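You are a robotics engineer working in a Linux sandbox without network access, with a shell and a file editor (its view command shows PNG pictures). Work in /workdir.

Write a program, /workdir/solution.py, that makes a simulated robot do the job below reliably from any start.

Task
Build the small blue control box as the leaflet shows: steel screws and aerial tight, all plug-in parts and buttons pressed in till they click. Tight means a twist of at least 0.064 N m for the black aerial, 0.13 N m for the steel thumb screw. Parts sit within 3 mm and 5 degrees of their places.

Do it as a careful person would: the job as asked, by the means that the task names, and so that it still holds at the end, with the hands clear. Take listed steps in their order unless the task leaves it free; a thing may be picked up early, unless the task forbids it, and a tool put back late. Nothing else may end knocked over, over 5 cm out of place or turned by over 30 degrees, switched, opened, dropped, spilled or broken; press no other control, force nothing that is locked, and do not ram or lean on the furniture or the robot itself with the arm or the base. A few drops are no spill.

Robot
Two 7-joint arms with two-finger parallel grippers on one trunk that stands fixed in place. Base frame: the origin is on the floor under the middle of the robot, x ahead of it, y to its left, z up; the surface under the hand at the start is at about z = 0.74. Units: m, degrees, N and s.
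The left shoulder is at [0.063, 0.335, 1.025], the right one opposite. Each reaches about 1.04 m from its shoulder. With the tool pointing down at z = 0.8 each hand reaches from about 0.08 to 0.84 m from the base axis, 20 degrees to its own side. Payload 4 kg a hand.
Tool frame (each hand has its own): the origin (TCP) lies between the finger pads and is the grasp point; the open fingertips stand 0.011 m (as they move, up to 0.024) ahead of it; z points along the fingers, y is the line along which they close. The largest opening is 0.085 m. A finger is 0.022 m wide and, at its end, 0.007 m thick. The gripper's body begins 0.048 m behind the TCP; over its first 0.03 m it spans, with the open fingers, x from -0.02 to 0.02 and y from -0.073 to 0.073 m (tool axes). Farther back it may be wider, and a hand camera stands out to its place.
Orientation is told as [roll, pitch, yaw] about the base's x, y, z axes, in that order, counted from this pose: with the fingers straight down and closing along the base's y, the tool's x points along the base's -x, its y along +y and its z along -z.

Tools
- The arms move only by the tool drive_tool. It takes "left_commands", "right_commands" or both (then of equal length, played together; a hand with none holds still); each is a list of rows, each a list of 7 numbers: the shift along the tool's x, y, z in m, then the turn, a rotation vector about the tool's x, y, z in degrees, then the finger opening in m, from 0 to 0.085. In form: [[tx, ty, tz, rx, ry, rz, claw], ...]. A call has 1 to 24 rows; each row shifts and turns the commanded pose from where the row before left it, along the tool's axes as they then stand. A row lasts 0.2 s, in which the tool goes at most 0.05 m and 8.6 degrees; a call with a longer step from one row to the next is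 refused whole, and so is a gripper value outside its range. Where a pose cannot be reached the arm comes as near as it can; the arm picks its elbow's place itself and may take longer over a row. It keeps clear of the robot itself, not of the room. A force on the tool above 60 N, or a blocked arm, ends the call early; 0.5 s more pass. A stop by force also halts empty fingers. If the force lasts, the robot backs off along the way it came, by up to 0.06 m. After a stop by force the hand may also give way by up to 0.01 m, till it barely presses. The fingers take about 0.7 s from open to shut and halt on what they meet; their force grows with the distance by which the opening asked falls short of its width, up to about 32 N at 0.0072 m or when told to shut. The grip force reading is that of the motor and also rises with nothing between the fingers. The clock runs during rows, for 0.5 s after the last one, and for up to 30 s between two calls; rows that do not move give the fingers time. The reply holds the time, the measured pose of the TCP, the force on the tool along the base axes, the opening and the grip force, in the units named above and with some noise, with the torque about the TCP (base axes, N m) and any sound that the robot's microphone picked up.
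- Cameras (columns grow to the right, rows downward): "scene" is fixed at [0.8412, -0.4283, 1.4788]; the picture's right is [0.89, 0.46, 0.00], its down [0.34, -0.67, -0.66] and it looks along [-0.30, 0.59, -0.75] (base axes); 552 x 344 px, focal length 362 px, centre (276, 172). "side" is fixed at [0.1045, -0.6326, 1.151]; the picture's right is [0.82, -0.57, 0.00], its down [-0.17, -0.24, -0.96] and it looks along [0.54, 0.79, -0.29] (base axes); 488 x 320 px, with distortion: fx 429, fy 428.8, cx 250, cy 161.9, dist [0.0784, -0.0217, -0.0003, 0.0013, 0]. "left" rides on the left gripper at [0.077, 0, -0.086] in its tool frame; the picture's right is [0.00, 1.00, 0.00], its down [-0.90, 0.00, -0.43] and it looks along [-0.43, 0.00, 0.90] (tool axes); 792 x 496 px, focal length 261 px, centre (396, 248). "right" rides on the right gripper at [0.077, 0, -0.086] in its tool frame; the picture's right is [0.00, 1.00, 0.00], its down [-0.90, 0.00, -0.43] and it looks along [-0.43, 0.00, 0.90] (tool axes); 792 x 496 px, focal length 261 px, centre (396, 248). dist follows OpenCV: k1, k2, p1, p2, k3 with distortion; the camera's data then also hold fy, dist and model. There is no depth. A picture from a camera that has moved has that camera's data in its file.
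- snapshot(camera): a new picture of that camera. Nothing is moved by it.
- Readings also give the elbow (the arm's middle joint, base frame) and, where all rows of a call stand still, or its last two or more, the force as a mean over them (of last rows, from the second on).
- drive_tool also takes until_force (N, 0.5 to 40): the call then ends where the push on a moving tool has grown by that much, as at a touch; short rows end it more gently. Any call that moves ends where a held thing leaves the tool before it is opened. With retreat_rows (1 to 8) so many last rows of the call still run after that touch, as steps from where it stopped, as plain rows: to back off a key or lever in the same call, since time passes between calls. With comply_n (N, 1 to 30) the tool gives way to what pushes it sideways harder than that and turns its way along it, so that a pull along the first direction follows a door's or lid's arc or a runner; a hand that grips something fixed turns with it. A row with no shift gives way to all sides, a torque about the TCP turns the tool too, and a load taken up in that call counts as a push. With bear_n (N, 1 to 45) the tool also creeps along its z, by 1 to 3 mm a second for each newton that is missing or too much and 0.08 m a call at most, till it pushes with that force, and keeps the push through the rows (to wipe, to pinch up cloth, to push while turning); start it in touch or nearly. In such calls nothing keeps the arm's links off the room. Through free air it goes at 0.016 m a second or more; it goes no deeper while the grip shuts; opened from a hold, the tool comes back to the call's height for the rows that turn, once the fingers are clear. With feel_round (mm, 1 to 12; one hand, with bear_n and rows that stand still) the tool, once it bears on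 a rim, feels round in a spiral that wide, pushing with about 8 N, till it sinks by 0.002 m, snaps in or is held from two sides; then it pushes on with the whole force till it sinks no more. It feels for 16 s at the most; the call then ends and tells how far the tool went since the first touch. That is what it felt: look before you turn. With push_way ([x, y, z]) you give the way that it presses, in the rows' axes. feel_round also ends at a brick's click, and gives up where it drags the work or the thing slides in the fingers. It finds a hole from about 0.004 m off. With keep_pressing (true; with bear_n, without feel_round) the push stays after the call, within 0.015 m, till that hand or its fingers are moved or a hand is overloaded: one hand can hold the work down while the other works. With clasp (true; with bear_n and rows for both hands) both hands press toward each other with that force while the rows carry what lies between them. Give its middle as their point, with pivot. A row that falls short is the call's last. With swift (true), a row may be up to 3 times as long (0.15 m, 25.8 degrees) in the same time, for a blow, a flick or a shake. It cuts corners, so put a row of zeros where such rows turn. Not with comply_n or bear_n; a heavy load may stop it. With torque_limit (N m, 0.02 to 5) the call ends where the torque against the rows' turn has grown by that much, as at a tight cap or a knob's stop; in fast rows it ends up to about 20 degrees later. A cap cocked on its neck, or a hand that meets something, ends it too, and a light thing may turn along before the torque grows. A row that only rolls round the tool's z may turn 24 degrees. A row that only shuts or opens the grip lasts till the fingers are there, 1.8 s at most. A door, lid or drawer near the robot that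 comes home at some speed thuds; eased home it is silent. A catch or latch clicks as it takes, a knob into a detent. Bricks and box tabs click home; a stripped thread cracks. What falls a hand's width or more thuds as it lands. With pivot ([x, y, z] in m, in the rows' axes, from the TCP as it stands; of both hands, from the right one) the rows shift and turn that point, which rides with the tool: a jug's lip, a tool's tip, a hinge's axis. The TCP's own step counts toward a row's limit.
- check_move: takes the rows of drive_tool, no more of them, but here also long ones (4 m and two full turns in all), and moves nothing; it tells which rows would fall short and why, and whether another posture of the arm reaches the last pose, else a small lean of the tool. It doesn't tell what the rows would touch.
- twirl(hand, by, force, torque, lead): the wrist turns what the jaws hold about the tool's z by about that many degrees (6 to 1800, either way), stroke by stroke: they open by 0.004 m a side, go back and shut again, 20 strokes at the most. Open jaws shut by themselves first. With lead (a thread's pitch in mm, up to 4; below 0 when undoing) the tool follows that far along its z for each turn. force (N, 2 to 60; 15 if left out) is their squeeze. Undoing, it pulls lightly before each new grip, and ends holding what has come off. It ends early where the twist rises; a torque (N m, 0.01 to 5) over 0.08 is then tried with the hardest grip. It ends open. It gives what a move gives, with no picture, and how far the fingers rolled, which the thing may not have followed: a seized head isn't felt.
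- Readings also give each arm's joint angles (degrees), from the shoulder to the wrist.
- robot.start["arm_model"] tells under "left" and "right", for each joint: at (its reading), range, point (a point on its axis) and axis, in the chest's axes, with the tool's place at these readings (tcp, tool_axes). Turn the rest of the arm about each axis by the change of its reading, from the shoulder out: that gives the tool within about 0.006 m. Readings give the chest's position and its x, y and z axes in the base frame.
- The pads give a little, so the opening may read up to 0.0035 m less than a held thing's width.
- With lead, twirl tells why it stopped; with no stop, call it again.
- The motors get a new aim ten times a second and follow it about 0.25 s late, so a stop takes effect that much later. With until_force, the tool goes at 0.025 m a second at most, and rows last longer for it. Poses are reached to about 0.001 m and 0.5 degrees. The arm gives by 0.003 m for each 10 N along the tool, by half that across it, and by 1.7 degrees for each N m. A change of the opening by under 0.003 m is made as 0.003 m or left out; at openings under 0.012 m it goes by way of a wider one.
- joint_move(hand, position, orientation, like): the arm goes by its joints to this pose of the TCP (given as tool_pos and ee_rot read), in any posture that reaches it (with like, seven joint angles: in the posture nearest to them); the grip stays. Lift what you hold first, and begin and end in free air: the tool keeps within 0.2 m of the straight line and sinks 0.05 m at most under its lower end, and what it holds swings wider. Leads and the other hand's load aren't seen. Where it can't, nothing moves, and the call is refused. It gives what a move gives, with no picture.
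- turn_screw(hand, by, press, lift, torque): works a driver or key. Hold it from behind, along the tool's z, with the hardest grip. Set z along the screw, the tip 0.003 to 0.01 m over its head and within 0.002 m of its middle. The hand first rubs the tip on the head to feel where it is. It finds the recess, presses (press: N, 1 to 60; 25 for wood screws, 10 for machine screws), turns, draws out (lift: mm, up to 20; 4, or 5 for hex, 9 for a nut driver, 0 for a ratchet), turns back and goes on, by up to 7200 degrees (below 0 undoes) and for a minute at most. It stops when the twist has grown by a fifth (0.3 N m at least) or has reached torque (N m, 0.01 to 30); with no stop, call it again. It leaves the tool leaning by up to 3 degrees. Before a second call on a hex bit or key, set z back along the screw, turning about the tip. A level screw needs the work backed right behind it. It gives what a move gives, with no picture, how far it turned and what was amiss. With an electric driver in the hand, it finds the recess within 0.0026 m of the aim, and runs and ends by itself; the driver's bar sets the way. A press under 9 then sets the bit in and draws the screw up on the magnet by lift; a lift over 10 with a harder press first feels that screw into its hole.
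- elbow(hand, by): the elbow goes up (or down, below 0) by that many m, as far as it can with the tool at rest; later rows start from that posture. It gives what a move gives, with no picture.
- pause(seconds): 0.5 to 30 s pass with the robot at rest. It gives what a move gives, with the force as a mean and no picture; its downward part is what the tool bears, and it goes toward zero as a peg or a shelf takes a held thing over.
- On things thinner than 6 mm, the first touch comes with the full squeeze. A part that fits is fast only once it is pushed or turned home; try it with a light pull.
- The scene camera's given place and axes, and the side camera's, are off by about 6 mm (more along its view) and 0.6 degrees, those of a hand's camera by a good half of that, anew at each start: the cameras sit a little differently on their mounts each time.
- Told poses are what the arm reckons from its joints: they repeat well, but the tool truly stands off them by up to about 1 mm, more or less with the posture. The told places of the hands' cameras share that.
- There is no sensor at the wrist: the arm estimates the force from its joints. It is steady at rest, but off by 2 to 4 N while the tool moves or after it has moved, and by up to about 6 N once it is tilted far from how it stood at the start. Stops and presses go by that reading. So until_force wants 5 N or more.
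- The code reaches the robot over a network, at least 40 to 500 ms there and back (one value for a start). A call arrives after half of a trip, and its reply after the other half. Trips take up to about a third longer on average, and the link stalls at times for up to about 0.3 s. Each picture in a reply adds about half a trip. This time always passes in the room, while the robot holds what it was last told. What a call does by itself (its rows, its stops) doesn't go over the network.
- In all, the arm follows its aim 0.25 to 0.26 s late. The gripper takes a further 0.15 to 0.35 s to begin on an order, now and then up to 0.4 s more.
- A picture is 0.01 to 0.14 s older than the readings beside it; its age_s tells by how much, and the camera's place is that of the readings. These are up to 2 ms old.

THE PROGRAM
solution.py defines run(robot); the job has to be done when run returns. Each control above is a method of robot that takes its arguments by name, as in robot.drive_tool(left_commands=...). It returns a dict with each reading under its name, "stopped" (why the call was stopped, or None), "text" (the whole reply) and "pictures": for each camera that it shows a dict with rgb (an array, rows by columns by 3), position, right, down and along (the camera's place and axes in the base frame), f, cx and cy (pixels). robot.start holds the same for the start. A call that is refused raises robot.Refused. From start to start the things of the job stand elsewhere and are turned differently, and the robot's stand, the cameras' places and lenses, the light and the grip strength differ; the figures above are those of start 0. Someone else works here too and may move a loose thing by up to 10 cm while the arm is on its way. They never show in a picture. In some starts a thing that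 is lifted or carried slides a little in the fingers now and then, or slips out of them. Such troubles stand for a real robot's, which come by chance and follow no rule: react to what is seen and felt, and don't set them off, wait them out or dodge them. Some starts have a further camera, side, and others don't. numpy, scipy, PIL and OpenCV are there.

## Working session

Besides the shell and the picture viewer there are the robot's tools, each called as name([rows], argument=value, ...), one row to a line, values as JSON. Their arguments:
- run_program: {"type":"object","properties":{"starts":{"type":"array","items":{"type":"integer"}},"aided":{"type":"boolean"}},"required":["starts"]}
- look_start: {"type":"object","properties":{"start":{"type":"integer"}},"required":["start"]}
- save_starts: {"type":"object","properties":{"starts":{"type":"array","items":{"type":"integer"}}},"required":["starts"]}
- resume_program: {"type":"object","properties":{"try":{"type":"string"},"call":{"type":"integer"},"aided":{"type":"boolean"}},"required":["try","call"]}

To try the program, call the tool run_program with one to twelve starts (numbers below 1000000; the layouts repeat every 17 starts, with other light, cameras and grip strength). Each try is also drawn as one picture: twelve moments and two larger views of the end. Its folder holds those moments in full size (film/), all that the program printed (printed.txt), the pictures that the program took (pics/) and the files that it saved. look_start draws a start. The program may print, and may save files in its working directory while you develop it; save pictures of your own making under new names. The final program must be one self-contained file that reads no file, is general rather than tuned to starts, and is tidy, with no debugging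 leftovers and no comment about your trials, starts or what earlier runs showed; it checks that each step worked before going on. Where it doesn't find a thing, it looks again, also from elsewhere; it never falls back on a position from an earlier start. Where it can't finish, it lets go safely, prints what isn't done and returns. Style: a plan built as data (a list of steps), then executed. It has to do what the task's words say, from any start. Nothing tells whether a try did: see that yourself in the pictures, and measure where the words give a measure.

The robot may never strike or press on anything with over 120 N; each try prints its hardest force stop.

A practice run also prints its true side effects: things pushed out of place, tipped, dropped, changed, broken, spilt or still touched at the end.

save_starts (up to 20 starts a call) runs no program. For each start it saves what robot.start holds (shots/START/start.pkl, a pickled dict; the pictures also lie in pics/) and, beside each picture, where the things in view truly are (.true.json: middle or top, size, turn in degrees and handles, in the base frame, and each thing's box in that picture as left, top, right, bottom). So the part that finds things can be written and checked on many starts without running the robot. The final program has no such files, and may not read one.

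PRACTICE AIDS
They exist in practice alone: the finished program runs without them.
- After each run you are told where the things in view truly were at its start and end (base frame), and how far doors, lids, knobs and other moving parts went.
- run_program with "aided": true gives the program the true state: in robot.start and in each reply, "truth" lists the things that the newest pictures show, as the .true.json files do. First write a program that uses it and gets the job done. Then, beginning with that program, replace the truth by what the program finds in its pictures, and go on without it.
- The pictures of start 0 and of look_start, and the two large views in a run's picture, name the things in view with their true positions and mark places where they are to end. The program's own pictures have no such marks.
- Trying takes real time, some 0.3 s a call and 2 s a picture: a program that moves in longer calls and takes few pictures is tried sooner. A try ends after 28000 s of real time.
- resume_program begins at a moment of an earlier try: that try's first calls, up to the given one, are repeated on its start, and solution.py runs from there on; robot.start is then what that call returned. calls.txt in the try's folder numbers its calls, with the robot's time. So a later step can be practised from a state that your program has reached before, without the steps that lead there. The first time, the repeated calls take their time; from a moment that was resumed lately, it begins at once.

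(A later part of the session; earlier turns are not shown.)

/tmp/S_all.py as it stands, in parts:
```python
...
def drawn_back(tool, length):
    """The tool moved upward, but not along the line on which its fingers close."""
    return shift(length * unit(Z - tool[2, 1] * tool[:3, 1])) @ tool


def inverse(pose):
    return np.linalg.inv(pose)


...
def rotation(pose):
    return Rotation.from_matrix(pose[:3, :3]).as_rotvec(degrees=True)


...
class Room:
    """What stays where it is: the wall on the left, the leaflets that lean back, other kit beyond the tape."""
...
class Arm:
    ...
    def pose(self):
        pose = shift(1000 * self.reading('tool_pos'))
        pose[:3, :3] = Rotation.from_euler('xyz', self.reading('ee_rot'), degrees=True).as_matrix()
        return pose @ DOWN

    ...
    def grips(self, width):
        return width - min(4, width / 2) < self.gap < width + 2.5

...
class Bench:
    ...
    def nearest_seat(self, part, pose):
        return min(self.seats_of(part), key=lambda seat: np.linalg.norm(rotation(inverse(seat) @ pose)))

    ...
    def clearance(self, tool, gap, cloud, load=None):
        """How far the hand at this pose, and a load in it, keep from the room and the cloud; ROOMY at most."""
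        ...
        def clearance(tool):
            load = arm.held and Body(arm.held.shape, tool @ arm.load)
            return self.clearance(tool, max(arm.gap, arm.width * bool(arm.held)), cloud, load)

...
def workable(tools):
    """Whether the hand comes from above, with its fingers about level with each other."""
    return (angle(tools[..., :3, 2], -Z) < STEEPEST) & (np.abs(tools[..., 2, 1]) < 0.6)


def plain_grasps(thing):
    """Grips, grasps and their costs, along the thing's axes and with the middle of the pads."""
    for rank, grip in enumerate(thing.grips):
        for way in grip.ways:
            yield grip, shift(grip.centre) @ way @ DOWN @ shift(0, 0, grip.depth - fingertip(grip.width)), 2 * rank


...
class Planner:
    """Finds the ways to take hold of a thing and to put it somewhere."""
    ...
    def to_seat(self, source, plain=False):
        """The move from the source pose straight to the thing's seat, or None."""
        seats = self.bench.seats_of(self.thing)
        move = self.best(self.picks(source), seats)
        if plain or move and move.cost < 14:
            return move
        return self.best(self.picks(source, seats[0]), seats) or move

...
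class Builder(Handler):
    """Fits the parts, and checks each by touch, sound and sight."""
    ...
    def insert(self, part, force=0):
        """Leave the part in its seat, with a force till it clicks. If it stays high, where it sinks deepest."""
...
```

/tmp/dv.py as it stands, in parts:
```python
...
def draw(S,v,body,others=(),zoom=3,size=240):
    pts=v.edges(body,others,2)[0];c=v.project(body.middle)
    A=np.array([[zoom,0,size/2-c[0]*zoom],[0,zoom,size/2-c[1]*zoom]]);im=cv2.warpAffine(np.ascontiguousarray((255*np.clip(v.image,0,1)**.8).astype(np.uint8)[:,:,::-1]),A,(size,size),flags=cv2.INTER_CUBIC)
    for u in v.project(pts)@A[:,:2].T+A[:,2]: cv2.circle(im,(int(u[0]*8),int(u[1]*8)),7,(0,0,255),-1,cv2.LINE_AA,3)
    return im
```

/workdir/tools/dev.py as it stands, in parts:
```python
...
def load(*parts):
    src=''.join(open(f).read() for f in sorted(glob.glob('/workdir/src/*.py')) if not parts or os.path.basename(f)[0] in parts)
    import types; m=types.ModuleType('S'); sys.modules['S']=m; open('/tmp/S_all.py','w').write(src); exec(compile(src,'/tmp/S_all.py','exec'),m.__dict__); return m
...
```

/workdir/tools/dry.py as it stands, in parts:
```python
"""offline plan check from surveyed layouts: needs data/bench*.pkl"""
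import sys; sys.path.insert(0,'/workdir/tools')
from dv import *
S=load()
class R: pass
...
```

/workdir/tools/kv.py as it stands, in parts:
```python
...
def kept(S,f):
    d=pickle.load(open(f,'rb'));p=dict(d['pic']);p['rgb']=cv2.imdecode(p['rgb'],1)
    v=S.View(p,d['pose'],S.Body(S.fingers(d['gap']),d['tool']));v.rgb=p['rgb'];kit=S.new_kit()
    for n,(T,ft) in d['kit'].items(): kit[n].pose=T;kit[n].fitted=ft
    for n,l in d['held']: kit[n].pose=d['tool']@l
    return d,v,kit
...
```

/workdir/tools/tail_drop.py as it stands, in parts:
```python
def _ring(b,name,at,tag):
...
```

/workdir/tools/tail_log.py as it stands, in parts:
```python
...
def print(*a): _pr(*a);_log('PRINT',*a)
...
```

```bash
cd /workdir; cat src/b_shapes.py src/d_view.py
```

```text
# ---------------------------------------------------------------- solid models

def spread(low, high, pitch):
    count = max(1, round((high - low) / pitch))
    return low + (np.arange(count) + 0.5) * (high - low) / count


class Brick:
    """An upright block. Without height it is a flat mark; with a wall it is an open frame."""

    def __init__(self, x, y, bottom, top, length, width, colour, wall=0.0):
        self.low = np.array([x - length / 2, y - width / 2, bottom])
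        self.high = np.array([x + length / 2, y + width / 2, top])
        self.colour, self.wall, self.flat = colour, wall, top == bottom
        self.blocks = [] if self.flat else [(self.low, self.high)]
        if wall:
            self.blocks = [block for side in wall * np.eye(3)[:2] for block in (
                (self.low, np.where(side, self.low + side, self.high)),
                (np.where(side, self.high - side, self.low), self.high))]

    def edges(self, pitch):
        inset = self.wall * (X + Y)
        frames = [(self.low, self.high)]
        if self.wall:
            frames.append((np.where(Z, self.high, self.low + inset), self.high - inset))
        for (low, high), axis in product(frames, range(3)):
            if high[axis] - low[axis] > 3:
                spans = [spread(low[k], high[k], pitch) if k == axis else sorted({low[k], high[k]}) for k in range(3)]
                points = np.array(list(product(*spans)))
                yield points, np.tile(np.eye(3)[axis], (len(points), 1))

    def faces(self, pitch):
        for (low, high), axis, sign in product(self.blocks or [(self.low, self.high)], range(3), (-1, 1)):
            if np.delete(high - low, axis).min() > 1.9 and (sign > 0 or not self.flat):
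                spans = [[high[k] if sign > 0 else low[k]] if k == axis else spread(low[k], high[k], pitch)
                         for k in range(3)]
                points = np.array(list(product(*spans)))
                yield points, np.tile(sign * np.eye(3)[axis], (len(points), 1))


class Drum:
    """An upright cylinder or cone. Without height it is a flat mark."""

    def __init__(self, x, y, bottom, top, radius, colour, top_radius=None):
        self.centre = np.array([x, y, 0.0])
        self.bottom, self.top, self.colour, self.flat = bottom, top, colour, top == bottom
        self.radius, self.top_radius = radius, top_radius or radius
        self.low = self.centre + [-radius, -radius, bottom]
        self.high = self.centre + [radius, radius, top]

    @staticmethod
    def spokes(radius, pitch, least):
        turns = np.linspace(0, 2 * np.pi, max(least, round(2 * np.pi * radius / pitch)), endpoint=False)
        return np.column_stack([np.cos(turns), np.sin(turns), 0 * turns])

    def edges(self, pitch):
        for z, radius in {(self.bottom, self.radius), (self.top, self.top_radius)}:
            spokes = self.spokes(radius, pitch, 10)
            yield self.centre + z * Z + radius * spokes, np.cross(Z, spokes)

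    def flanks(self, eye, pitch):
        """The two lines that bound the side as seen from the eye."""
        away = eye - self.centre
        taper = (self.top_radius - self.radius) / (self.top - self.bottom)
        half = np.arccos(np.clip((self.radius + taper * (eye[2] - self.bottom)) / np.hypot(*away[:2]), -1, 1))
        for side in np.arctan2(away[1], away[0]) + np.array([-half, half]):
            spoke = np.array([np.cos(side), np.sin(side), 0])
            line = Z + taper * spoke
            rises = spread(0, self.top - self.bottom, pitch)[:, None]
            yield self.centre + self.bottom * Z + self.radius * spoke + rises * line, np.tile(unit(line), (len(rises), 1))

    def faces(self, pitch):
        for z, radius, sign in [(self.top, self.top_radius, 1)] + [(self.bottom, self.radius, -1)] * (not self.flat):
            points = np.vstack([r * self.spokes(r, pitch, 3) for r in spread(0, radius, pitch)])
            yield self.centre + z * Z + points, np.tile(sign * Z, (len(points), 1))
        if self.top - self.bottom > 1.9:
            for z in spread(self.bottom, self.top, pitch):
                radius = np.interp(z, [self.bottom, self.top], [self.radius, self.top_radius])
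                spokes = self.spokes(radius, pitch, 6)
                yield self.centre + z * Z + radius * spokes, spokes


class Shape:
    """A rigid thing made of bricks and drums: its edges, its coloured skin, its bulk."""

    def __init__(self, pitch, *pieces, tops=()):
        self.pitch = pitch
        self.low = np.min([piece.low for piece in pieces], 0)
        self.high = np.max([piece.high for piece in pieces], 0)
        self.middle = (self.low + self.high) / 2
        self.size = np.linalg.norm(self.high - self.middle)
        self.drums = [piece for piece in pieces if isinstance(piece, Drum) and not piece.flat]
        self.blocks = np.array([block for piece in pieces for block in getattr(piece, 'blocks', [])]).reshape(-1, 2, 3)
        self.rods = np.array([(*d.centre[:2], d.bottom, d.top, d.radius, d.top_radius) for d in self.drums]).reshape(-1, 6)
        points, tangents = map(np.vstack, zip(*[edge for piece in pieces for edge in piece.edges(pitch)]))
        outside = self.gap_to(points) > -0.1
        self.edge_points, self.tangents = points[outside], tangents[outside]
        skin = []
        for index, piece in enumerate(pieces):
            for points, normals in piece.faces(1.25 * pitch):
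                bare = self.gap_to(points + 0.1 * normals) > 0
                for mark in [later for later in pieces[index + 1:] if later.flat]:
                    bare &= np.any((points < mark.low - 0.1) | (points > mark.high + 0.1), 1)
                skin += [(point, normal, piece.colour) for point, normal in zip(points[bare], normals[bare])]
        self.skin, self.normals, self.colours = map(np.array, zip(*skin))
        self.tops = tops or [pieces[0].colour]
        self.round = not len(self.blocks)

    def gap_to(self, points):
        """Distance of each point from the bulk; below zero inside it."""
        points = points[:, None]
        beyond = np.maximum(self.blocks[:, 0] - points, points - self.blocks[:, 1])
        x, y, bottom, top, radius, top_radius = self.rods.T
        z = points[..., 2]
        radii = radius + (top_radius - radius) * np.clip((z - bottom) / (top - bottom), 0, 1)
        around = np.stack([np.hypot(points[..., 0] - x, points[..., 1] - y) - radii, np.maximum(bottom - z, z - top)], -1)
        return np.hstack([np.linalg.norm(np.maximum(d, 0), axis=-1) + np.minimum(d.max(-1), 0)
                          for d in (beyond, around)]).min(1)

    def hides(self, points, eye, skin=0.15):
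        """Which points the bulk hides from the eye; a skin below zero swells the bulk."""
        rays = (eye - points)[:, None] + 1e-7
        points = points[:, None]
        near = (self.blocks[:, 0] + skin - points) / rays
        far = (self.blocks[:, 1] - skin - points) / rays
        hidden = np.any(np.maximum(np.minimum(near, far).max(-1), 0) < np.minimum(np.maximum(near, far).min(-1), 1), 1)
        offset = points[..., :2] - self.rods[:, :2]
        a, b = np.sum(rays[..., :2] ** 2, -1), np.sum(offset * rays[..., :2], -1)
        root = np.sqrt(np.maximum(b * b - a * (np.sum(offset ** 2, -1) - (self.rods[:, 4:].min(1) - skin) ** 2), 0))
        near = (self.rods[:, 2] + skin - points[..., 2]) / rays[..., 2]
        far = (self.rods[:, 3] - skin - points[..., 2]) / rays[..., 2]
        enter = np.maximum(np.maximum((-b - root) / a, np.minimum(near, far)), 0)
        leave = np.minimum(np.minimum((-b + root) / a, np.maximum(near, far)), 1)
        return hidden | np.any(enter < leave, 1)

    def outline(self, eye):
        """Points and directions of the edges seen from the eye."""
        lines = [(self.edge_points, self.tangents)]
        lines += [flank for drum in self.drums if drum.top - drum.bottom > 3 for flank in drum.flanks(eye, self.pitch)]
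        points, tangents = map(np.vstack, zip(*lines))
        seen = ~self.hides(points, eye)
        return points[seen], tangents[seen]


def button(colour):
    return Shape(3, Drum(0, 0, 0, 15, 11, colour), Drum(0, 0, 0, 0, 5.5, 'any'))


CORNERS = [(69, 44), (-69, -44)]
PINS = [(-35, -29), (-35, 29), (35, -29)]
STEMS = {'green': (-32, -28), 'white': (12, -28), 'black': (56, -28)}
MARKER = ['1101', '0110', '1000', '0101']

BOX = Shape(8, Brick(0, 0, 0, 44, 160, 110, 'blue', wall=3), Brick(0, 0, 3, 6, 156, 106, 'blue'),
            Brick(-52, 6, 6, 13, 28.6, 56.6, 'black', wall=2.5),
            *[Drum(x, y, 6, 44, 7.4, 'blue') for x, y in CORNERS],
            *[Drum(x, y, 44, 44, 4.7, 'any') for x, y in CORNERS],
            *[Drum(16 + x, y - 4, 6, 12, 4.2, 'blue') for x, y in PINS + [(35, 29)]],
            *[Drum(16 + x, y - 4, 12, 19, 2, 'any') for x, y in PINS])
BOARD = Shape(4, Brick(0, 0, 0, 1.6, 82, 70, 'varnish'), Brick(-3, -2, 1.6, 19.6, 16, 20, 'steel'),
              Brick(25, -8, 1.6, 11, 22.6, 28.6, 'black', wall=2), Brick(25, -8, 1.6, 1.6, 18, 24, 'black'),
              Brick(-3, 25, 1.6, 11, 38, 12.7, 'white', wall=2), Brick(-3, 25, 1.6, 1.6, 34, 8, 'any'),
              *[Drum(x, y, 1.6, 1.6, 2.6, 'any') for x, y in PINS])
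LID = Shape(6, Brick(0, 0, 6, 10, 160, 110, 'blue'), Brick(0, 0, 0, 6, 120, 102, 'blue'),
            Drum(-4, 18, 10, 24, 19, 'yellow'), Drum(-4, 18, 24, 31, 4.8, 'red'),
            *[Drum(x, y, 10, 14, 13, 'white') for x, y in STEMS.values()],
            *[Drum(x, y, 14, 21, 4.8, colour) for colour, (x, y) in STEMS.items()],
            Brick(37, 16, 10, 15, 32.6, 32.6, 'blue', wall=2.5),
            Drum(-60, 36, 10, 12.5, 7, 'any'), Drum(-60, 36, 12.5, 20, 2, 'any'),
            *[Drum(x, y, 10, 10, 2.9, 'any') for x, y in CORNERS])
RELAY = Shape(3, Brick(0, 0, 0, 26, 16, 22, 'orange'))
CARD = Shape(3, Brick(0, 0, 0, 27, 32, 6, 'purple'), Brick(0, 0, 11, 22, 22, 6.8, 'any'))
BATTERY = Shape(4, Brick(0, 0, 0, 28, 22, 50, 'yellow'), Brick(0, 0, 5.5, 28.2, 22.4, 15.2, 'black'))
SCREW = Shape(2.5, Drum(0, 0, 0, 9, 2.5, 'steel'), Drum(0, 0, 9, 14, 5.5, 'steel'), Drum(0, 0, 14, 25, 9, 'steel'))
TILE = Shape(3, Brick(0, 0, 0, 15, 26, 26, 'white'), Brick(0, 0, 15, 15, 20, 20, 'any'),
             *[Brick(column * 10 / 3 - 5, 5 - row * 10 / 3, 15, 15, 2.9, 2.9, 'white' if cell == '1' else 'black')
               for row, cells in enumerate(MARKER) for column, cell in enumerate(cells)], tops=['white', 'black'])
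MUSHROOM = Shape(4, Drum(0, 0, 0, 15.7, 10.5, 'red'), Drum(0, 0, 15.7, 23.7, 19, 'red'), Drum(0, 0, 0, 0, 5.3, 'any'))
AERIAL = Shape(3, Drum(0, 0, 0, 14, 7.5, 'black'), Drum(0, 0, 14, 72, 6.6, 'black', top_radius=4.2),
               Drum(0, 0, 75, 75, 3, 'any'))
HOLDER = Shape(8, Brick(0, 0, 0, 14, 150, 72, 'grey'), Drum(-55, 22, 14, 14, 3, 'any'), Drum(0, 22, 14, 14, 3, 'any'))
REST = Shape(4, Brick(-25, 0, 0, 12, 8, 70, 'grey'), Brick(25, 0, 0, 12, 8, 70, 'grey'),
             Brick(0, 0, 0, 3.5, 42, 12, 'grey'))

# ---------------------------------------------------------------- pictures

MOUNT = shift(76.8, 0, -86.2) @ turn(Y, -25.5) @ turn(Z, 90)
MAT = np.array([0.435, 0.55, 0.5])

# Once the mat is brought to its own colour: hue; saturation and value facing up; the same facing sideways.
COLOURS = {
    'mat': [(110, 180), (0.1, 0.4), (0.15, 0.9), (0.1, 0.4), (0.15, 0.9)],
    'blue': [(205, 250), (0.22, 1), (0.05, 9), (0.25, 1), (0.05, 9)],
    'yellow': [(41, 72), (0.3, 1), (0.4, 9), (0.3, 1), (0.15, 9)],
    'orange': [(17, 40), (0.3, 1), (0.4, 9), (0.3, 1), (0.15, 9)],
    'red': [(-25, 16), (0.3, 1), (0.3, 9), (0.3, 1), (0.1, 9)],
    'purple': [(255, 320), (0.18, 1), (0.2, 9), (0.1, 1), (0.05, 9)],
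    'green': [(95, 143), (0.17, 1), (0.15, 9), (0.2, 1), (0.1, 9)],
    'varnish': [(95, 147), (0.08, 1), (0.15, 9), (0.2, 1), (0.1, 9)],
    'white': [(-30, 330), (0, 0.17), (0.68, 9), (0, 0.22), (0.25, 9)],
    'steel': [(-30, 330), (0, 0.13), (0.48, 9), (0, 0.36), (0.12, 9)],
    'grey': [(-30, 330), (0, 0.11), (0.33, 0.85), (0, 0.14), (0.15, 0.7)],
    'black': [(-30, 330), (0, 0.15), (0, 0.58), (0, 0.45), (0, 0.33)],
}

# Edges of one open finger in the tool frame, each from end to end with the finger on its right.
FINGER_EDGES = np.array([
    [9.91, -50.48, 9.04, 9.62, -44.33, 9.14], [4.9, -42.57, 11.22, -9.93, -42.83, 11.51],
    [-11.29, -42.71, 8.51, -11.05, -42.54, -21.92], [11.94, -70.38, -65.65, 11.73, -73.79, -40.51],
    [17.03, -28.98, -67.53, 16.96, -38.54, -56.32], [16.47, -30.26, -47.83, 16.67, -20.65, -59.07],
    [-12.24, -62.28, -38.41, -12.44, -60.37, -54.21], [6.66, -69.07, -33.67, 6.8, -63.3, -31.79],
    [9.17, -19.63, -47.79, 10.17, -11.55, -48.33], [8.65, -12.7, -47.27, 10.3, -6.33, -48.63],
    [6.64, -56.01, -19.46, 6.89, -55.76, -9.13]]).reshape(-1, 2, 3)


def sample(image, pixels):
    pixels = pixels.astype(np.float32)
    return cv2.remap(image, pixels[..., 0], pixels[..., 1], cv2.INTER_CUBIC, borderMode=cv2.BORDER_REPLICATE)


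class Camera:
    """A pinhole at a pose."""

    def __init__(self, picture, pose):
        self.pose = pose
        self.focal = picture['f']
        self.centre = np.array([picture['cx'], picture['cy']]) - 0.5
        self.frame = np.array(picture['rgb'].shape[1::-1])

    @property
    def eye(self):
        return self.pose[:3, 3]

    def project(self, points):
        ahead = (points - self.eye) @ self.pose[:3, :3]
        return self.centre + self.focal * ahead[..., :2] / np.maximum(ahead[..., 2:], 1)

    def ground(self, points):
        """The spots of the table that lie behind the points."""
        return self.eye + (points - self.eye) * (self.eye[2] - TABLE) / (self.eye[2] - points[..., 2:])

    def across(self, points, tangents):
        """Pixels of edge points, the edges' normals there, and how far a millimetre's shift moves each edge."""
        pixels = self.project(points)
        along = unit(self.project(points + 0.1 * tangents) - pixels)
        normals = np.column_stack([along[:, 1], -along[:, 0]])
        rates = np.column_stack([np.sum((self.project(points + 0.1 * axis) - pixels) * normals, 1) for axis in (X, Y, Z)])
        return pixels, normals, 10 * rates


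def nearest_edges(image, pixels, normals, reach, rising=False):
    """How far along each normal the likeliest edge lies, and its contrast."""
    steps = np.arange(-np.ceil(reach) - 1, np.ceil(reach) + 1.1, 0.5)
    lines = pixels[:, None] + normals[:, None] * steps[:, None]
    aside = (normals[:, ::-1] * [-1, 1])[:, None]
    profile = sum(sample(image, lines + k * aside) for k in (-1, 0, 1)) / 3
    slope = profile[:, 2:] - profile[:, :-2]
    slope = slope.mean(2) if rising else np.linalg.norm(slope, axis=2)
    before, here, after = slope[:, :-2], slope[:, 1:-1], slope[:, 2:]
    peaks = np.maximum(here, 0) * (here >= before) * (here > after)
    best = np.arange(len(pixels)), np.argmax(np.sqrt(peaks) * np.exp(-(steps[2:-2] / reach) ** 2), 1)
    nudge = (before - after)[best] / (before + after - 2 * here - 1e-9)[best] / 4
    return steps[2:-2][best[1]] + nudge.clip(-0.25, 0.25), peaks[best] / (profile[:, 2:-2][best].max(1) + 0.2)


def levers(points, rates):
    """How far each edge moves in its picture for each of the six parts of a twist."""
    return np.hstack([rates, np.radians(np.cross(points, rates))])


def settle(rows, offsets, weights, reach, slack, moved):
    """The small step that best lays the edges on those found, at a cost for leaving the first guess."""
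    rows = rows * slack
    step = np.zeros(len(slack))
    for scale in reach * np.array([1, 0.5, 0.3, 0.25, 0.25]):
        weighted = rows.T * weights / (1 + ((offsets - rows @ step) / scale) ** 2)
        step = np.linalg.solve(weighted @ rows + np.eye(len(slack)), weighted @ offsets - moved / (slack + 1e-9))
    return step * slack


def calibrate(picture):
    """Where a hand's camera sits in the tool frame, from its picture of the open fingers."""
    image = cv2.GaussianBlur(picture['rgb'].max(2).astype(np.float32) / 255, (0, 0), 0.5)
    edges = np.vstack([FINGER_EDGES, FINGER_EDGES[:, ::-1] * [1, -1, 1]])
    tangents = np.repeat(edges[:, 1] - edges[:, 0], 10, 0)
    points = np.repeat(edges[:, 0], 10, 0) + tangents * np.tile(np.linspace(0, 1, 10), len(edges))[:, None]
    points, tangents = place(inverse(MOUNT), points), unit(tangents) @ MOUNT[:3, :3]
    camera = Camera(picture, np.eye(4))
    _, normals, _ = camera.across(points, tangents)
    guesses = np.array(list(product(*[np.arange(-8, 8.1, 0.8)] * 2, np.arange(-12, 12.1, 1.5))))
    pixels = camera.project(points + guesses[:, None])
    slopes = np.gradient(cv2.GaussianBlur(np.log(image + 0.04), (0, 0), 2))[::-1]
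    rises = sum(sample(slope, pixels) * normal for slope, normal in zip(slopes, normals.T))
    moved = np.r_[guesses[rises.clip(-0.08, 0.12).mean(1).argmax()], 0, 0, 0]
    for reach in (8, 5, 3, 2, 2, 2):
        now = place(twist(moved), points)
        pixels, normals, rates = camera.across(now, tangents)
        offsets, contrasts = nearest_edges(np.dstack([image] * 2), pixels, normals, reach, rising=True)
        weights = 10.0 * (contrasts > 0.06) * (pixels[:, 1] < camera.frame[1] - 4)
        moved += settle(levers(now, rates), offsets, weights, reach * 0.7, np.array([3, 3, 5, 0.4, 0.4, 0.4]), moved)
    return MOUNT @ inverse(twist(moved)) @ shift(0, 0, -1.1)


class View(Camera):
    """A hand camera's picture, balanced on the mat's colour and sorted into colour classes."""

    def __init__(self, picture, pose, hand):
        super().__init__(picture, pose)
        self.hand = hand
        self.clear = np.pad(np.ones(self.frame[::-1] - 6, np.uint8), 3)
        for block in hand.shape.blocks:
            corners = place(hand.pose, np.array(list(product(*(block + [[-1], [1]]).T))))
            cv2.fillConvexPoly(self.clear, cv2.convexHull(self.project(corners).astype(np.int32)), 0)
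        rgb = cv2.GaussianBlur(picture['rgb'].astype(np.float32), (0, 0), 0.6)
        spots = np.array(list(product(range(280, 800, 8), range(-300, 400, 8), [TABLE])))
        colours = self.look_up(rgb, spots[self.open_to(spots)])
        greenish = colours[(colours.argmax(1) == 1) & (colours[:, 1] > 50)]
        self.image = rgb * (MAT / (np.median(greenish, 0) if len(greenish) > 20 else 255 * MAT)).astype(np.float32)
        hue, saturation, value = cv2.split(cv2.cvtColor(self.image, cv2.COLOR_RGB2HSV))
        hue = (hue + 30) % 360 - 30
        saturation *= value / (value + 0.03)
        self.classes = np.zeros(hue.shape, np.int32)
        for index, (ranges, side) in enumerate(product(COLOURS.values(), ([0, 1, 2], [0, 3, 4]))):
            member = np.ones(hue.shape, bool)
            for plane, (low, high) in zip((hue, saturation, value), np.take(ranges, side, 0)):
                member &= (plane >= low) & (plane <= high)
            self.classes |= member.astype(np.int32) << index

    def look_up(self, plane, points):
        pixels = np.clip(self.project(points) + 0.5, 0, self.frame - 1).astype(int)
        return plane[pixels[..., 1], pixels[..., 0]]

    def open_to(self, points):
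        """Whether far points fall in the picture and beside the fingers."""
        return self.look_up(self.clear, points) > 0

    def sees(self, points, others=()):
        pixels = self.project(points)
        seen = np.all((pixels > 4) & (pixels < self.frame - 5), 1)
        for body in [self.hand, *others]:
            seen[seen] = ~body.hides(points[seen], self.eye)
        return seen

    def shows(self, points, flags):
        """Whether the pixel of each point is in one of the flagged colour classes."""
        return self.look_up(self.classes, points) & flags > 0

    def edges(self, body, others, reach):
        """The body's edge points in sight, their rates, and the offsets and weights of the edges near them."""
        points, tangents = body.shape.outline(place(inverse(body.pose), self.eye))
        points, tangents = place(body.pose, points), tangents @ body.pose[:3, :3].T
        seen = self.sees(points, others)
        if not seen.any():
            return np.zeros((0, 3)), np.zeros((0, 3)), np.zeros(0), np.zeros(0)
        pixels, normals, rates = self.across(points[seen], tangents[seen])
        offsets, contrasts = nearest_edges(self.image, pixels, normals, reach)
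        return points[seen], rates, offsets, np.clip((contrasts - 0.025) / 0.08, 0, 1)

    def skin(self, body, others):
        """The body's skin in sight: its points, how squarely they face the camera, and their colour flags."""
        shape = body.shape
        points, normals = place(body.pose, shape.skin), shape.normals @ body.pose[:3, :3].T
        facing = np.sum(normals * unit(self.eye - points), 1)
        seen = facing > 0.1
        seen[seen] = ~shape.hides(shape.skin[seen], place(inverse(body.pose), self.eye)) & self.sees(points[seen], others)
        flags = colour_flags(shape.colours[seen])
        return points[seen], facing[seen], flags * (normals[seen, 2] > 0.3) + 2 * flags * (normals[seen, 2] < 0.8)

    def colours(self, body, others):
        """For the body's coloured skin in sight: how squarely it faces the camera, and whether its colour is right."""
        points, facing, flags = self.skin(body, others)
        return facing[flags > 0], self.shows(points, flags)[flags > 0]

    def strange(self, bodies):
        """The colour classes of the pixels that neither the mat nor one of the bodies accounts for."""
        expected = np.zeros_like(self.classes)
        for body in bodies:
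            points, _, flags = self.skin(body, [other for other in in_the_way(body, [self], bodies) if other is not body])
            radius = int(1.5 + self.focal * body.shape.pitch / np.linalg.norm(body.middle - self.eye))
            for (u, v), flag in zip(self.project(points).round().astype(int), flags):
                expected[max(v - radius, 0):v + radius + 1, max(u - radius, 0):u + radius + 1] |= flag or colour_flags('grey')
        sideways = 2 * colour_flags(list(COLOURS)).sum() * (self.classes & colour_flags('mat') > 0)
        return np.where(self.classes & expected, 0, self.classes & ~sideways) * self.clear


def colour_flags(colours):
    """The flag of each colour facing up; the next higher flag stands for it facing sideways."""
    return (np.asarray(colours)[..., None] == list(COLOURS)) @ 4 ** np.arange(len(COLOURS))
```

```bash
cd /workdir; cat src/e_fit.py src/e_tumble.py src/k_kin.py
```

```text
# ---------------------------------------------------------------- finding things

LEVEL = np.array([10, 10, 0, 0, 0, 15.0])
LOOSE = np.array([10, 10, 6, 10, 10, 15.0])
first = itemgetter(0)


def in_the_way(body, views, others):
    """Those of the others that stand near the lines of sight to the body."""
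    lines = np.vstack([np.linspace(body.middle, view.eye, 12) for view in views])
    return [other for other in others
            if np.linalg.norm(lines - other.middle, axis=1).min() < other.shape.size + body.shape.size]


def fit(body, views, others=(), slack=LEVEL, reaches=(6, 4, 2.5, 2, 1.5)):
    """The body moved so that its edges lie on those in the views."""
    others = in_the_way(body, views, others)
    moved = np.zeros(6)
    for reach in reaches:
        points, rates, offsets, weights = map(np.concatenate, zip(*[view.edges(body, others, reach) for view in views]))
        step = settle(levers(points - body.middle, rates), offsets, 2 * weights, reach, slack, moved)
        body = body.nudged(step)
        moved += step
    return body


def compare(body, views, others):
    """How well each edge point is met, and each skin point's weight and match. A view may be off by a little."""
    others = in_the_way(body, views, others)
    edges, colours = [], []
    for view in views:
        own = fit(body, [view], others, np.array([0.4, 0.4, 0.4, 0, 0, 0]), (3,))
        _, _, offsets, weights = view.edges(own, others, 2)
        edges.append(weights * np.exp(-(offsets / 1.1) ** 2))
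        colours.append(view.colours(own, others))
    return np.concatenate(edges), *np.hstack(colours)


def likeness(body, views, others=(), leniency=0.0):
    """From 0 to 1, how well the views show the body's edges and colours."""
    edges, facing, right = compare(body, views, others)
    return edges.sum() / (len(edges) + 3) * (leniency + (1 - leniency) * (facing @ right) / (facing.sum() + 1))


def evidence(body, views, others):
    """What speaks for the body less what speaks against it, so that a hidden body gains nothing."""
    edges, facing, right = compare(body, views, others)
    return (np.mean(edges - 0.25) * len(edges) / len(body.shape.edge_points)
            + 2 * facing @ (right - 0.7) / len(body.shape.skin)) / len(views) if len(edges) else 0.0


CELL = 4
GRID = np.stack(np.meshgrid(np.arange(200, 1000, CELL), np.arange(-480, 640, CELL), [TABLE], indexing='ij'), -1)[:, :, 0]


def cells_of(points):
    cells = np.clip(np.round((points[..., :2] - GRID[0, 0, :2]) / CELL), 0, np.array(GRID.shape[:2]) - 1).astype(int)
    return cells[..., 0], cells[..., 1]


def on_grid(plane, points):
    return plane[cells_of(points)]


def footprint(bodies):
    """The cells of the grid that the bodies cover."""
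    cells = np.zeros(GRID.shape[:2], np.uint8)
    for body in bodies:
        outline = np.round((body.points - GRID[0, 0]) / CELL)[:, 1::-1].astype(np.int32)
        cv2.fillConvexPoly(cells, cv2.convexHull(outline), 1)
    return cells > 0


def best_views(body, views, others):
    """The three nearest views that show most of the body."""
    points = body.points[::7]
    others = in_the_way(body, views, others)
    merits = [view.sees(points, others).mean() ** 3 / np.linalg.norm(view.eye - body.middle) for view in views]
    return [views[k] for k in np.argsort(merits)[::-1][:3] if merits[k] > 0.1 * max(merits)]


def say(view, points, table):
    """How much the view counts for each point: nothing if hidden, little if it is not seen against the table."""
    return view.open_to(points) * np.where(on_grid(table, view.ground(points)), 1, 0.05)


def likely_spots(body, views, cells, table):
    """Where in these cells a patch of the body's colour and size stands out at the height of its top."""
    points = GRID + (body.points[:, 2].max() - TABLE) * Z
    hits, looks = np.zeros((2, *GRID.shape[:2]))
    for view in views:
        weights = say(view, points, table)
        hits += weights * view.shows(points, colour_flags(body.shape.tops).sum())
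        looks += weights
    share = cells * (hits / (looks + 0.3)) ** 2
    width = np.sqrt(np.prod(np.ptp(body.points[:, :2], axis=0))) / CELL
    contrast = ndimage.gaussian_filter(share, width / 4) - ndimage.gaussian_filter(share, width)
    peaks = (contrast == ndimage.maximum_filter(contrast, int(width) + 2)) & (contrast > max(0.01, 0.1 * contrast.max()))
    return GRID[peaks][np.argsort(-contrast[peaks])[:10]]


def align(body, views):
    """The body shifted and turned on the table so that its colours fall best on those in the views."""
    shape = body.shape
    picks = np.flatnonzero(shape.colours != 'any')
    picks = picks[::1 + len(picks) // 250]
    upright = shape.round and body.pose[2, 2] > 0.99
    for pitch, yaws in [(shape.size / 6, range(0, 360, 15)), (shape.size / 20, range(-12, 13, 4))]:
        offsets = pitch * np.array(list(product(range(-3, 4), range(-3, 4), [0])))
        poses = [body.nudged(np.r_[0, 0, 0, yaw * Z]).pose for yaw in ([0] if upright else yaws)]
        scores = np.zeros((len(poses), len(offsets)))
        for (index, pose), view in product(enumerate(poses), views):
            points, normals = place(pose, shape.skin[picks]), shape.normals[picks] @ pose[:3, :3].T
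            facing = np.sum(normals * unit(view.eye - points), 1)
            front = facing > 0
            flags = colour_flags(shape.colours[picks[front]]) << (normals[front, 2] < 0.7)
            scores[index] += (view.shows(points[front] + offsets[:, None], flags) - 0.5) @ facing[front]
        index, offset = np.unravel_index(scores.argmax(), scores.shape)
        body = Body(shape, shift(offsets[offset]) @ poses[index])
    return body


def best_of(bodies, views, others, slack=LEVEL, reaches=(6, 4, 2.5, 2, 1.5), leniency=0.0):
    """The likeness and the fitted body of whichever first guess comes out best."""
    fits = [fit(body, views, others, slack, reaches) for body in bodies]
    return max([(likeness(body, views, others, leniency), body) for body in fits], key=first)


def quarter_turns(body):
    spin = shift(body.shape.middle)
    return [Body(body.shape, body.pose @ spin @ turn(Z, yaw) @ inverse(spin))
            for yaw in ([0] if body.shape.round else range(0, 360, 90))]


def search(shape, stances, views, others, table):
    """The likeness and body of the best match; a stance is a pose, its slack and the cells where it may be."""
    best, chosen = (0.0, None), []
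    for pose, slack, cells in stances:
        body = Body(shape, pose)
        for spot in likely_spots(body, views, cells, table):
            guess = Body(shape, shift(*(spot - body.middle)[:2], 0) @ body.pose)
            near = best_views(guess, views, others)
            if near:
                match = best_of([align(guess, near)] + [guess] * shape.round, near, others, slack, (9, 6, 4, 2.5, 2))
                if match[0] > best[0] and all(other.gap_to(match[1].middle[None]) > 0 for other in others):
                    best, chosen = match, [near, others, slack]
    return best_of(quarter_turns(best[1]), *chosen) if chosen else best


# ---------------------------------------------------------------- finding what has fallen

CUBE_TURNS = Rotation.create_group('O')
HALF_TURNS = Rotation.from_rotvec(np.pi * np.array([0 * X, X, Y, Z]))


def sightings(shape, planes, cells, table):
    """Points over these cells where the views agree on the shape's colour, the strongest first."""
    voxels = GRID[cells] + np.arange(2, 76, CELL)[:, None, None] * Z
    hits, looks = np.zeros((2, *voxels.shape[:2]))
    for view, plane in planes.items():
        weights = say(view, voxels, table)
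        hits += weights * (view.look_up(plane, voxels) & colour_flags(shape.tops).sum() > 0)
        looks += weights
    share = np.zeros((len(voxels), *cells.shape))
    share[:, cells] = (hits / (looks + 0.7)) ** 3
    density = ndimage.gaussian_filter(share, 1.2)
    peaks = (density == ndimage.maximum_filter(density, 9)) & (density > 0.03 * density.max())
    return voxels[peaks[:, cells]][np.argsort(-density[:, cells][peaks[:, cells]])]


def bodies_at(shape, middles, attitudes):
    poses = np.tile(np.eye(4), (len(attitudes), 1, 1))
    poses[:, :3, :3], poses[:, :3, 3] = attitudes.as_matrix(), middles - attitudes.apply(shape.middle)
    return [Body(shape, pose) for pose in poses]


def tumble(shape, spot, planes):
    """Bodies near the spot, flat on each face or askew, that have been shaken into the patches of their colours."""
    chance = np.random.default_rng(0)
    picks = chance.permutation(np.flatnonzero(shape.colours != 'any'))[:90]
    flags = 3 * colour_flags(shape.colours[picks])

    def rate(middles, attitudes):
        matrices = attitudes.as_matrix().transpose(0, 2, 1)
        points, normals = middles[:, None] + (shape.skin[picks] - shape.middle) @ matrices, shape.normals[picks] @ matrices
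        merits = -3 * (TABLE - 1 - points[..., 2]).clip(0).sum(1)
        for view, plane in planes.items():
            facing = np.einsum('nij,nj->ni', normals, unit(view.eye - middles)).clip(0)
            merits += np.sum(facing * (2 * view.shows(points, flags) - 2 + (view.look_up(plane, points) & flags > 0)), 1)
        return merits

    def shake(attitudes, axes, count):
        anchors = chance.choice(shape.skin[np.isin(shape.colours, shape.tops)], len(attitudes))
        middles = spot - attitudes.apply(anchors - shape.middle) * chance.random((len(attitudes), 1))
        merits = rate(middles, attitudes)
        for keep, step in zip(count * np.array([16, 12, 8, 6, 4, 2, 1]), [1, 0.7, 0.5, 0.35, 0.25, 0.15, 0.1]):
            parents = np.repeat(np.argsort(-merits)[:keep], 16)
            noise = step * chance.normal(size=(len(parents), 6)) * (np.arange(len(parents)) % 16 > 0)[:, None]
            middles = middles[parents] + 0.2 * shape.size * noise[:, :3]
            attitudes = Rotation.from_rotvec(0.25 * noise[:, 3:] * axes) * attitudes[parents]
            merits = rate(middles, attitudes)
            best = merits.reshape(keep, 16).argmax(1) + 16 * np.arange(keep)
            middles, attitudes, merits = middles[best], attitudes[best], merits[best]
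        return bodies_at(shape, middles, attitudes)

    yaws = Rotation.from_rotvec(chance.uniform(0, 2 * np.pi, (400, 1)) * Z)
    faces = Rotation.from_rotvec([0 * X, 180 * X, 90 * X, 90 * Y], degrees=True)
    return sum((shake(yaws * face, Z, 2) for face in faces), shake(Rotation.random(2000, chance), X + Y + Z, 7))


def levelled(body):
    """The body turned so that its axis that was nearest to vertical is so."""
    steepest = np.abs(body.pose[2, :3]).argmax()
    axis = body.pose[:3, steepest] * np.sign(body.pose[2, steepest])
    return body.nudged(np.r_[0, 0, 0, unit(np.cross(axis, Z)) * angle(axis, Z)])


def unrolled(body):
    """A round body turned about its axis so that its y axis is level."""
    roll = np.degrees(np.arctan2(body.pose[2, 1], body.pose[2, 0]))
    return Body(body.shape, body.pose @ turn(Z, roll * body.shape.round))


def turned(body, turns):
    return bodies_at(body.shape, body.middle, Rotation.from_matrix(body.pose[:3, :3]) * turns)


def best_attitude(guesses, views, others, axis):
    """The evidence and the fitted body of the best guess, whichever way up; in doubt it keeps nearest to the axis."""
    def best(bodies, slack=LOOSE):
        fits = [unrolled(fit(body, views, others, slack, (6, 4, 3, 2.5, 2, 1.5))) for body in bodies]
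        return max([(evidence(body, views, others) + 0.008 * body.pose[:3, 2] @ axis, body) for body in fits], key=first)

    _, body = best(guesses)
    _, body = best(turned(body, CUBE_TURNS))
    score, body = best(turned(body, HALF_TURNS))
    level_score, level = best([levelled(body)], LEVEL + np.r_[Z, 0, 0, 0])
    body = level if level_score > score - 0.04 and angle(level.pose[:3, 2], body.pose[:3, 2]) < 7 else body
    above = body.points[:, 2].min() - TABLE
    return score, Body(body.shape, raised(body.pose, -above if above < 2 else 0))

# ---------------------------------------------------------------- arms

class Chain:
    """Kinematics of one arm, for many postures at a time."""

    def __init__(self, start, side):
        model = start['arm_model'][side]
        chest = shift(1000 * np.array(start['chest position']))
        chest[:3, :3] = np.transpose(start['chest axes'])
        tool = shift(1000 * np.array(model['tcp']))
        tool[:3, :3] = Rotation.from_matrix(np.transpose(model['tool_axes'])).as_matrix()
        self.tool = chest @ tool
        self.zero = np.array(model['at'])
        self.limits = np.array(model['range'])
        self.points = place(chest, 1000 * np.array(model['point']))
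        self.axes = unit(np.array(model['axis'])) @ chest[:3, :3].T
        self.shoulder = self.points[1]
        self.hand_length = np.linalg.norm(self.tool[:3, 3] - self.points[5])
        self.reach = np.linalg.norm(np.diff(self.points[[1, 3, 5]], axis=0), axis=1).sum()

    def forward(self, postures):
        """Tool poses, joint places and joint axes."""
        frame = np.tile(np.eye(4), (len(postures), 1, 1))
        points, axes = [], []
        for change, point, axis in zip(np.radians(postures - self.zero).T, self.points, self.axes):
            points.append(frame[:, :3, :3] @ point + frame[:, :3, 3])
            axes.append(frame[:, :3, :3] @ axis)
            cross = np.cross(np.eye(3), axis)
            spin = np.sin(change)[:, None, None] * cross + (1 - np.cos(change))[:, None, None] * (cross @ cross)
            step = np.tile(np.eye(4), (len(postures), 1, 1))
            step[:, :3, :3] += spin
            step[:, :3, 3] = -spin @ point
            frame = frame @ step
        return frame @ self.tool, np.stack(points, 1), np.stack(axes, 1)

    def skeleton(self, postures):
        """Points along the arm, from the shoulder to the tool."""
        tools, joints, _ = self.forward(postures)
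        knots = np.hstack([joints[:, [1, 3, 5]], tools[:, None, :3, 3]])
        return np.hstack(np.linspace(knots[:, :-1], knots[:, 1:], 10))

    def solve(self, poses):
        """Elbow-up postures for the poses, and which of them keep well within the joints' ranges."""
        poses = np.asarray(poses)
        wrist = poses[:, :3, 3] - self.hand_length * poses[:, :3, 2] - self.shoulder
        q = np.tile([0.0, 45.0, 0.0, 70.0, 0.0, 65.0, 0.0], (len(poses), 1))
        q[:, 0] = np.degrees(np.arctan2(wrist[:, 1], wrist[:, 0])) * self.axes[0, 2]
        now, _, axes = self.forward(q)
        q[:, 6] = np.degrees(np.arctan2(np.sum(np.cross(now[:, :3, 0], poses[:, :3, 0]) * axes[:, 6], 1),
                                        np.sum(now[:, :3, 0] * poses[:, :3, 0], 1)))
        free = [0, 1, 3, 4, 5, 6]
        for _ in range(16):
            now, points, axes = self.forward(q)
            spin = Rotation.from_matrix(poses[:, :3, :3] @ now[:, :3, :3].transpose(0, 2, 1)).as_rotvec()
            error = np.hstack([(poses - now)[:, :3, 3] / 1000, spin])
            solved = np.abs(error).max(1) < 3e-4
            if solved.all():
                break
            rates = np.concatenate([np.cross(axes, now[:, None, :3, 3] - points) / 1000, axes], 2)[:, free]
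            step = np.linalg.solve(rates @ rates.transpose(0, 2, 1) + 1e-5 * np.eye(6), rates @ error[..., None])
            step = np.degrees(step[..., 0])
            q[:, free] += step * np.minimum(1, 20 / (np.abs(step).max(1, keepdims=True) + 1e-9))
            q[:, 3] = np.maximum(q[:, 3], self.limits[3, 0])
        q[:, 6] = (q[:, 6] + 180) % 360 - 180
        margin = np.array([5, 5, 5, 14, 5, 5, 7])
        return q, solved & np.all((q > self.limits[:, 0] + margin) & (q < self.limits[:, 1] - margin), 1)
```

```bash
cd /workdir; ls shots | tr '\n' ' '; cat > /tmp/t84.py <<'E'
import sys; sys.path.insert(0,'/workdir/tools')
from dry import *
from kv import kept
r=R();r.start=pickle.load(open('/workdir/shots/16/start.pkl','rb'));b=S.Builder(r)
rd,poses=pickle.load(open('/workdir/runs/042_start84/bench3.pkl','rb'));b.room=S.Room.__new__(S.Room);b.room.__dict__=rd
fs=sorted(glob.glob('/workdir/runs/042_start84/v*_ring.pkl'))
d,v,kit=kept(S,fs[4]);print(fs[4])
for n,t in kit.items(): b.kit[n].pose=t.pose;b.kit[n].fitted=t.fitted
p=b.kit['battery'];p.pose=pickle.load(open(sorted(glob.glob('/workdir/runs/042_start84/v*_survey3.pkl'))[0],'rb'))['kit']['battery'][0]
off=S.inverse(b.nearest_seat(p,p.pose))@p.pose;print(off[:3,3].round(1),S.rotation(off).round(1))
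P=S.Planner(b,p)
for g,gr,c in S.plain_grasps(p):
    t=p.pose@gr
    if S.workable(t): print(p.grips.index(g),[round(b.clearance(S.drawn_back(t,h),o,P.cloud),1) for h,o in [(0,g.width+10),(15,g.width+10),(35,g.width+10),(60,85),(0,g.width)]])
t0=time.time();m=P.to_seat(p.pose);print(m and (p.grips.index(m.grip),m.cost,m.plain),time.time()-t0)
ims=[]
for f in fs[:4]:
    d,v,kit=kept(S,f);ims.append(draw(S,v,p,[],zoom=2.5,size=360))
cv2.imwrite('/workdir/view/b84.png',np.hstack(ims))
E
python3 /tmp/t84.py
```

```text
0 1 10 11 12 13 14 15 16 17 18 19 2 20 21 22 23 24 25 26 27 28 29 3 30 31 32 33 34 35 36 37 38 39 4 40 41 42 43 44 45 46 47 48 49 5 50 51 52 53 54 55 56 6 7 8 9 /workdir/runs/042_start84/v228_ring.pkl
[-0.1  0.5  4.1] [ 7.1  0.  -0.8]
0 [np.float64(-1.7), np.float64(4.8), np.float64(12.2), 18.0, np.float64(3.3)]
0 [np.float64(-1.7), np.float64(4.8), np.float64(12.2), 18.0, np.float64(3.3)]
1 [np.float64(-2.7), np.float64(2.0), np.float64(14.2), 18.0, np.float64(0.5)]
1 [np.float64(-2.7), np.float64(2.0), np.float64(14.2), 18.0, np.float64(0.5)]
3 [np.float64(-4.1), np.float64(2.2), np.float64(12.2), 18.0, np.float64(0.8)]
3 [np.float64(-4.1), np.float64(2.2), np.float64(12.2), 18.0, np.float64(0.8)]
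4 [np.float64(-0.8), np.float64(1.8), np.float64(16.1), 18.0, np.float64(0.4)]
4 [np.float64(-0.8), np.float64(1.8), np.float64(16.1), 18.0, np.float64(0.4)]
None 4.022442102432251
```

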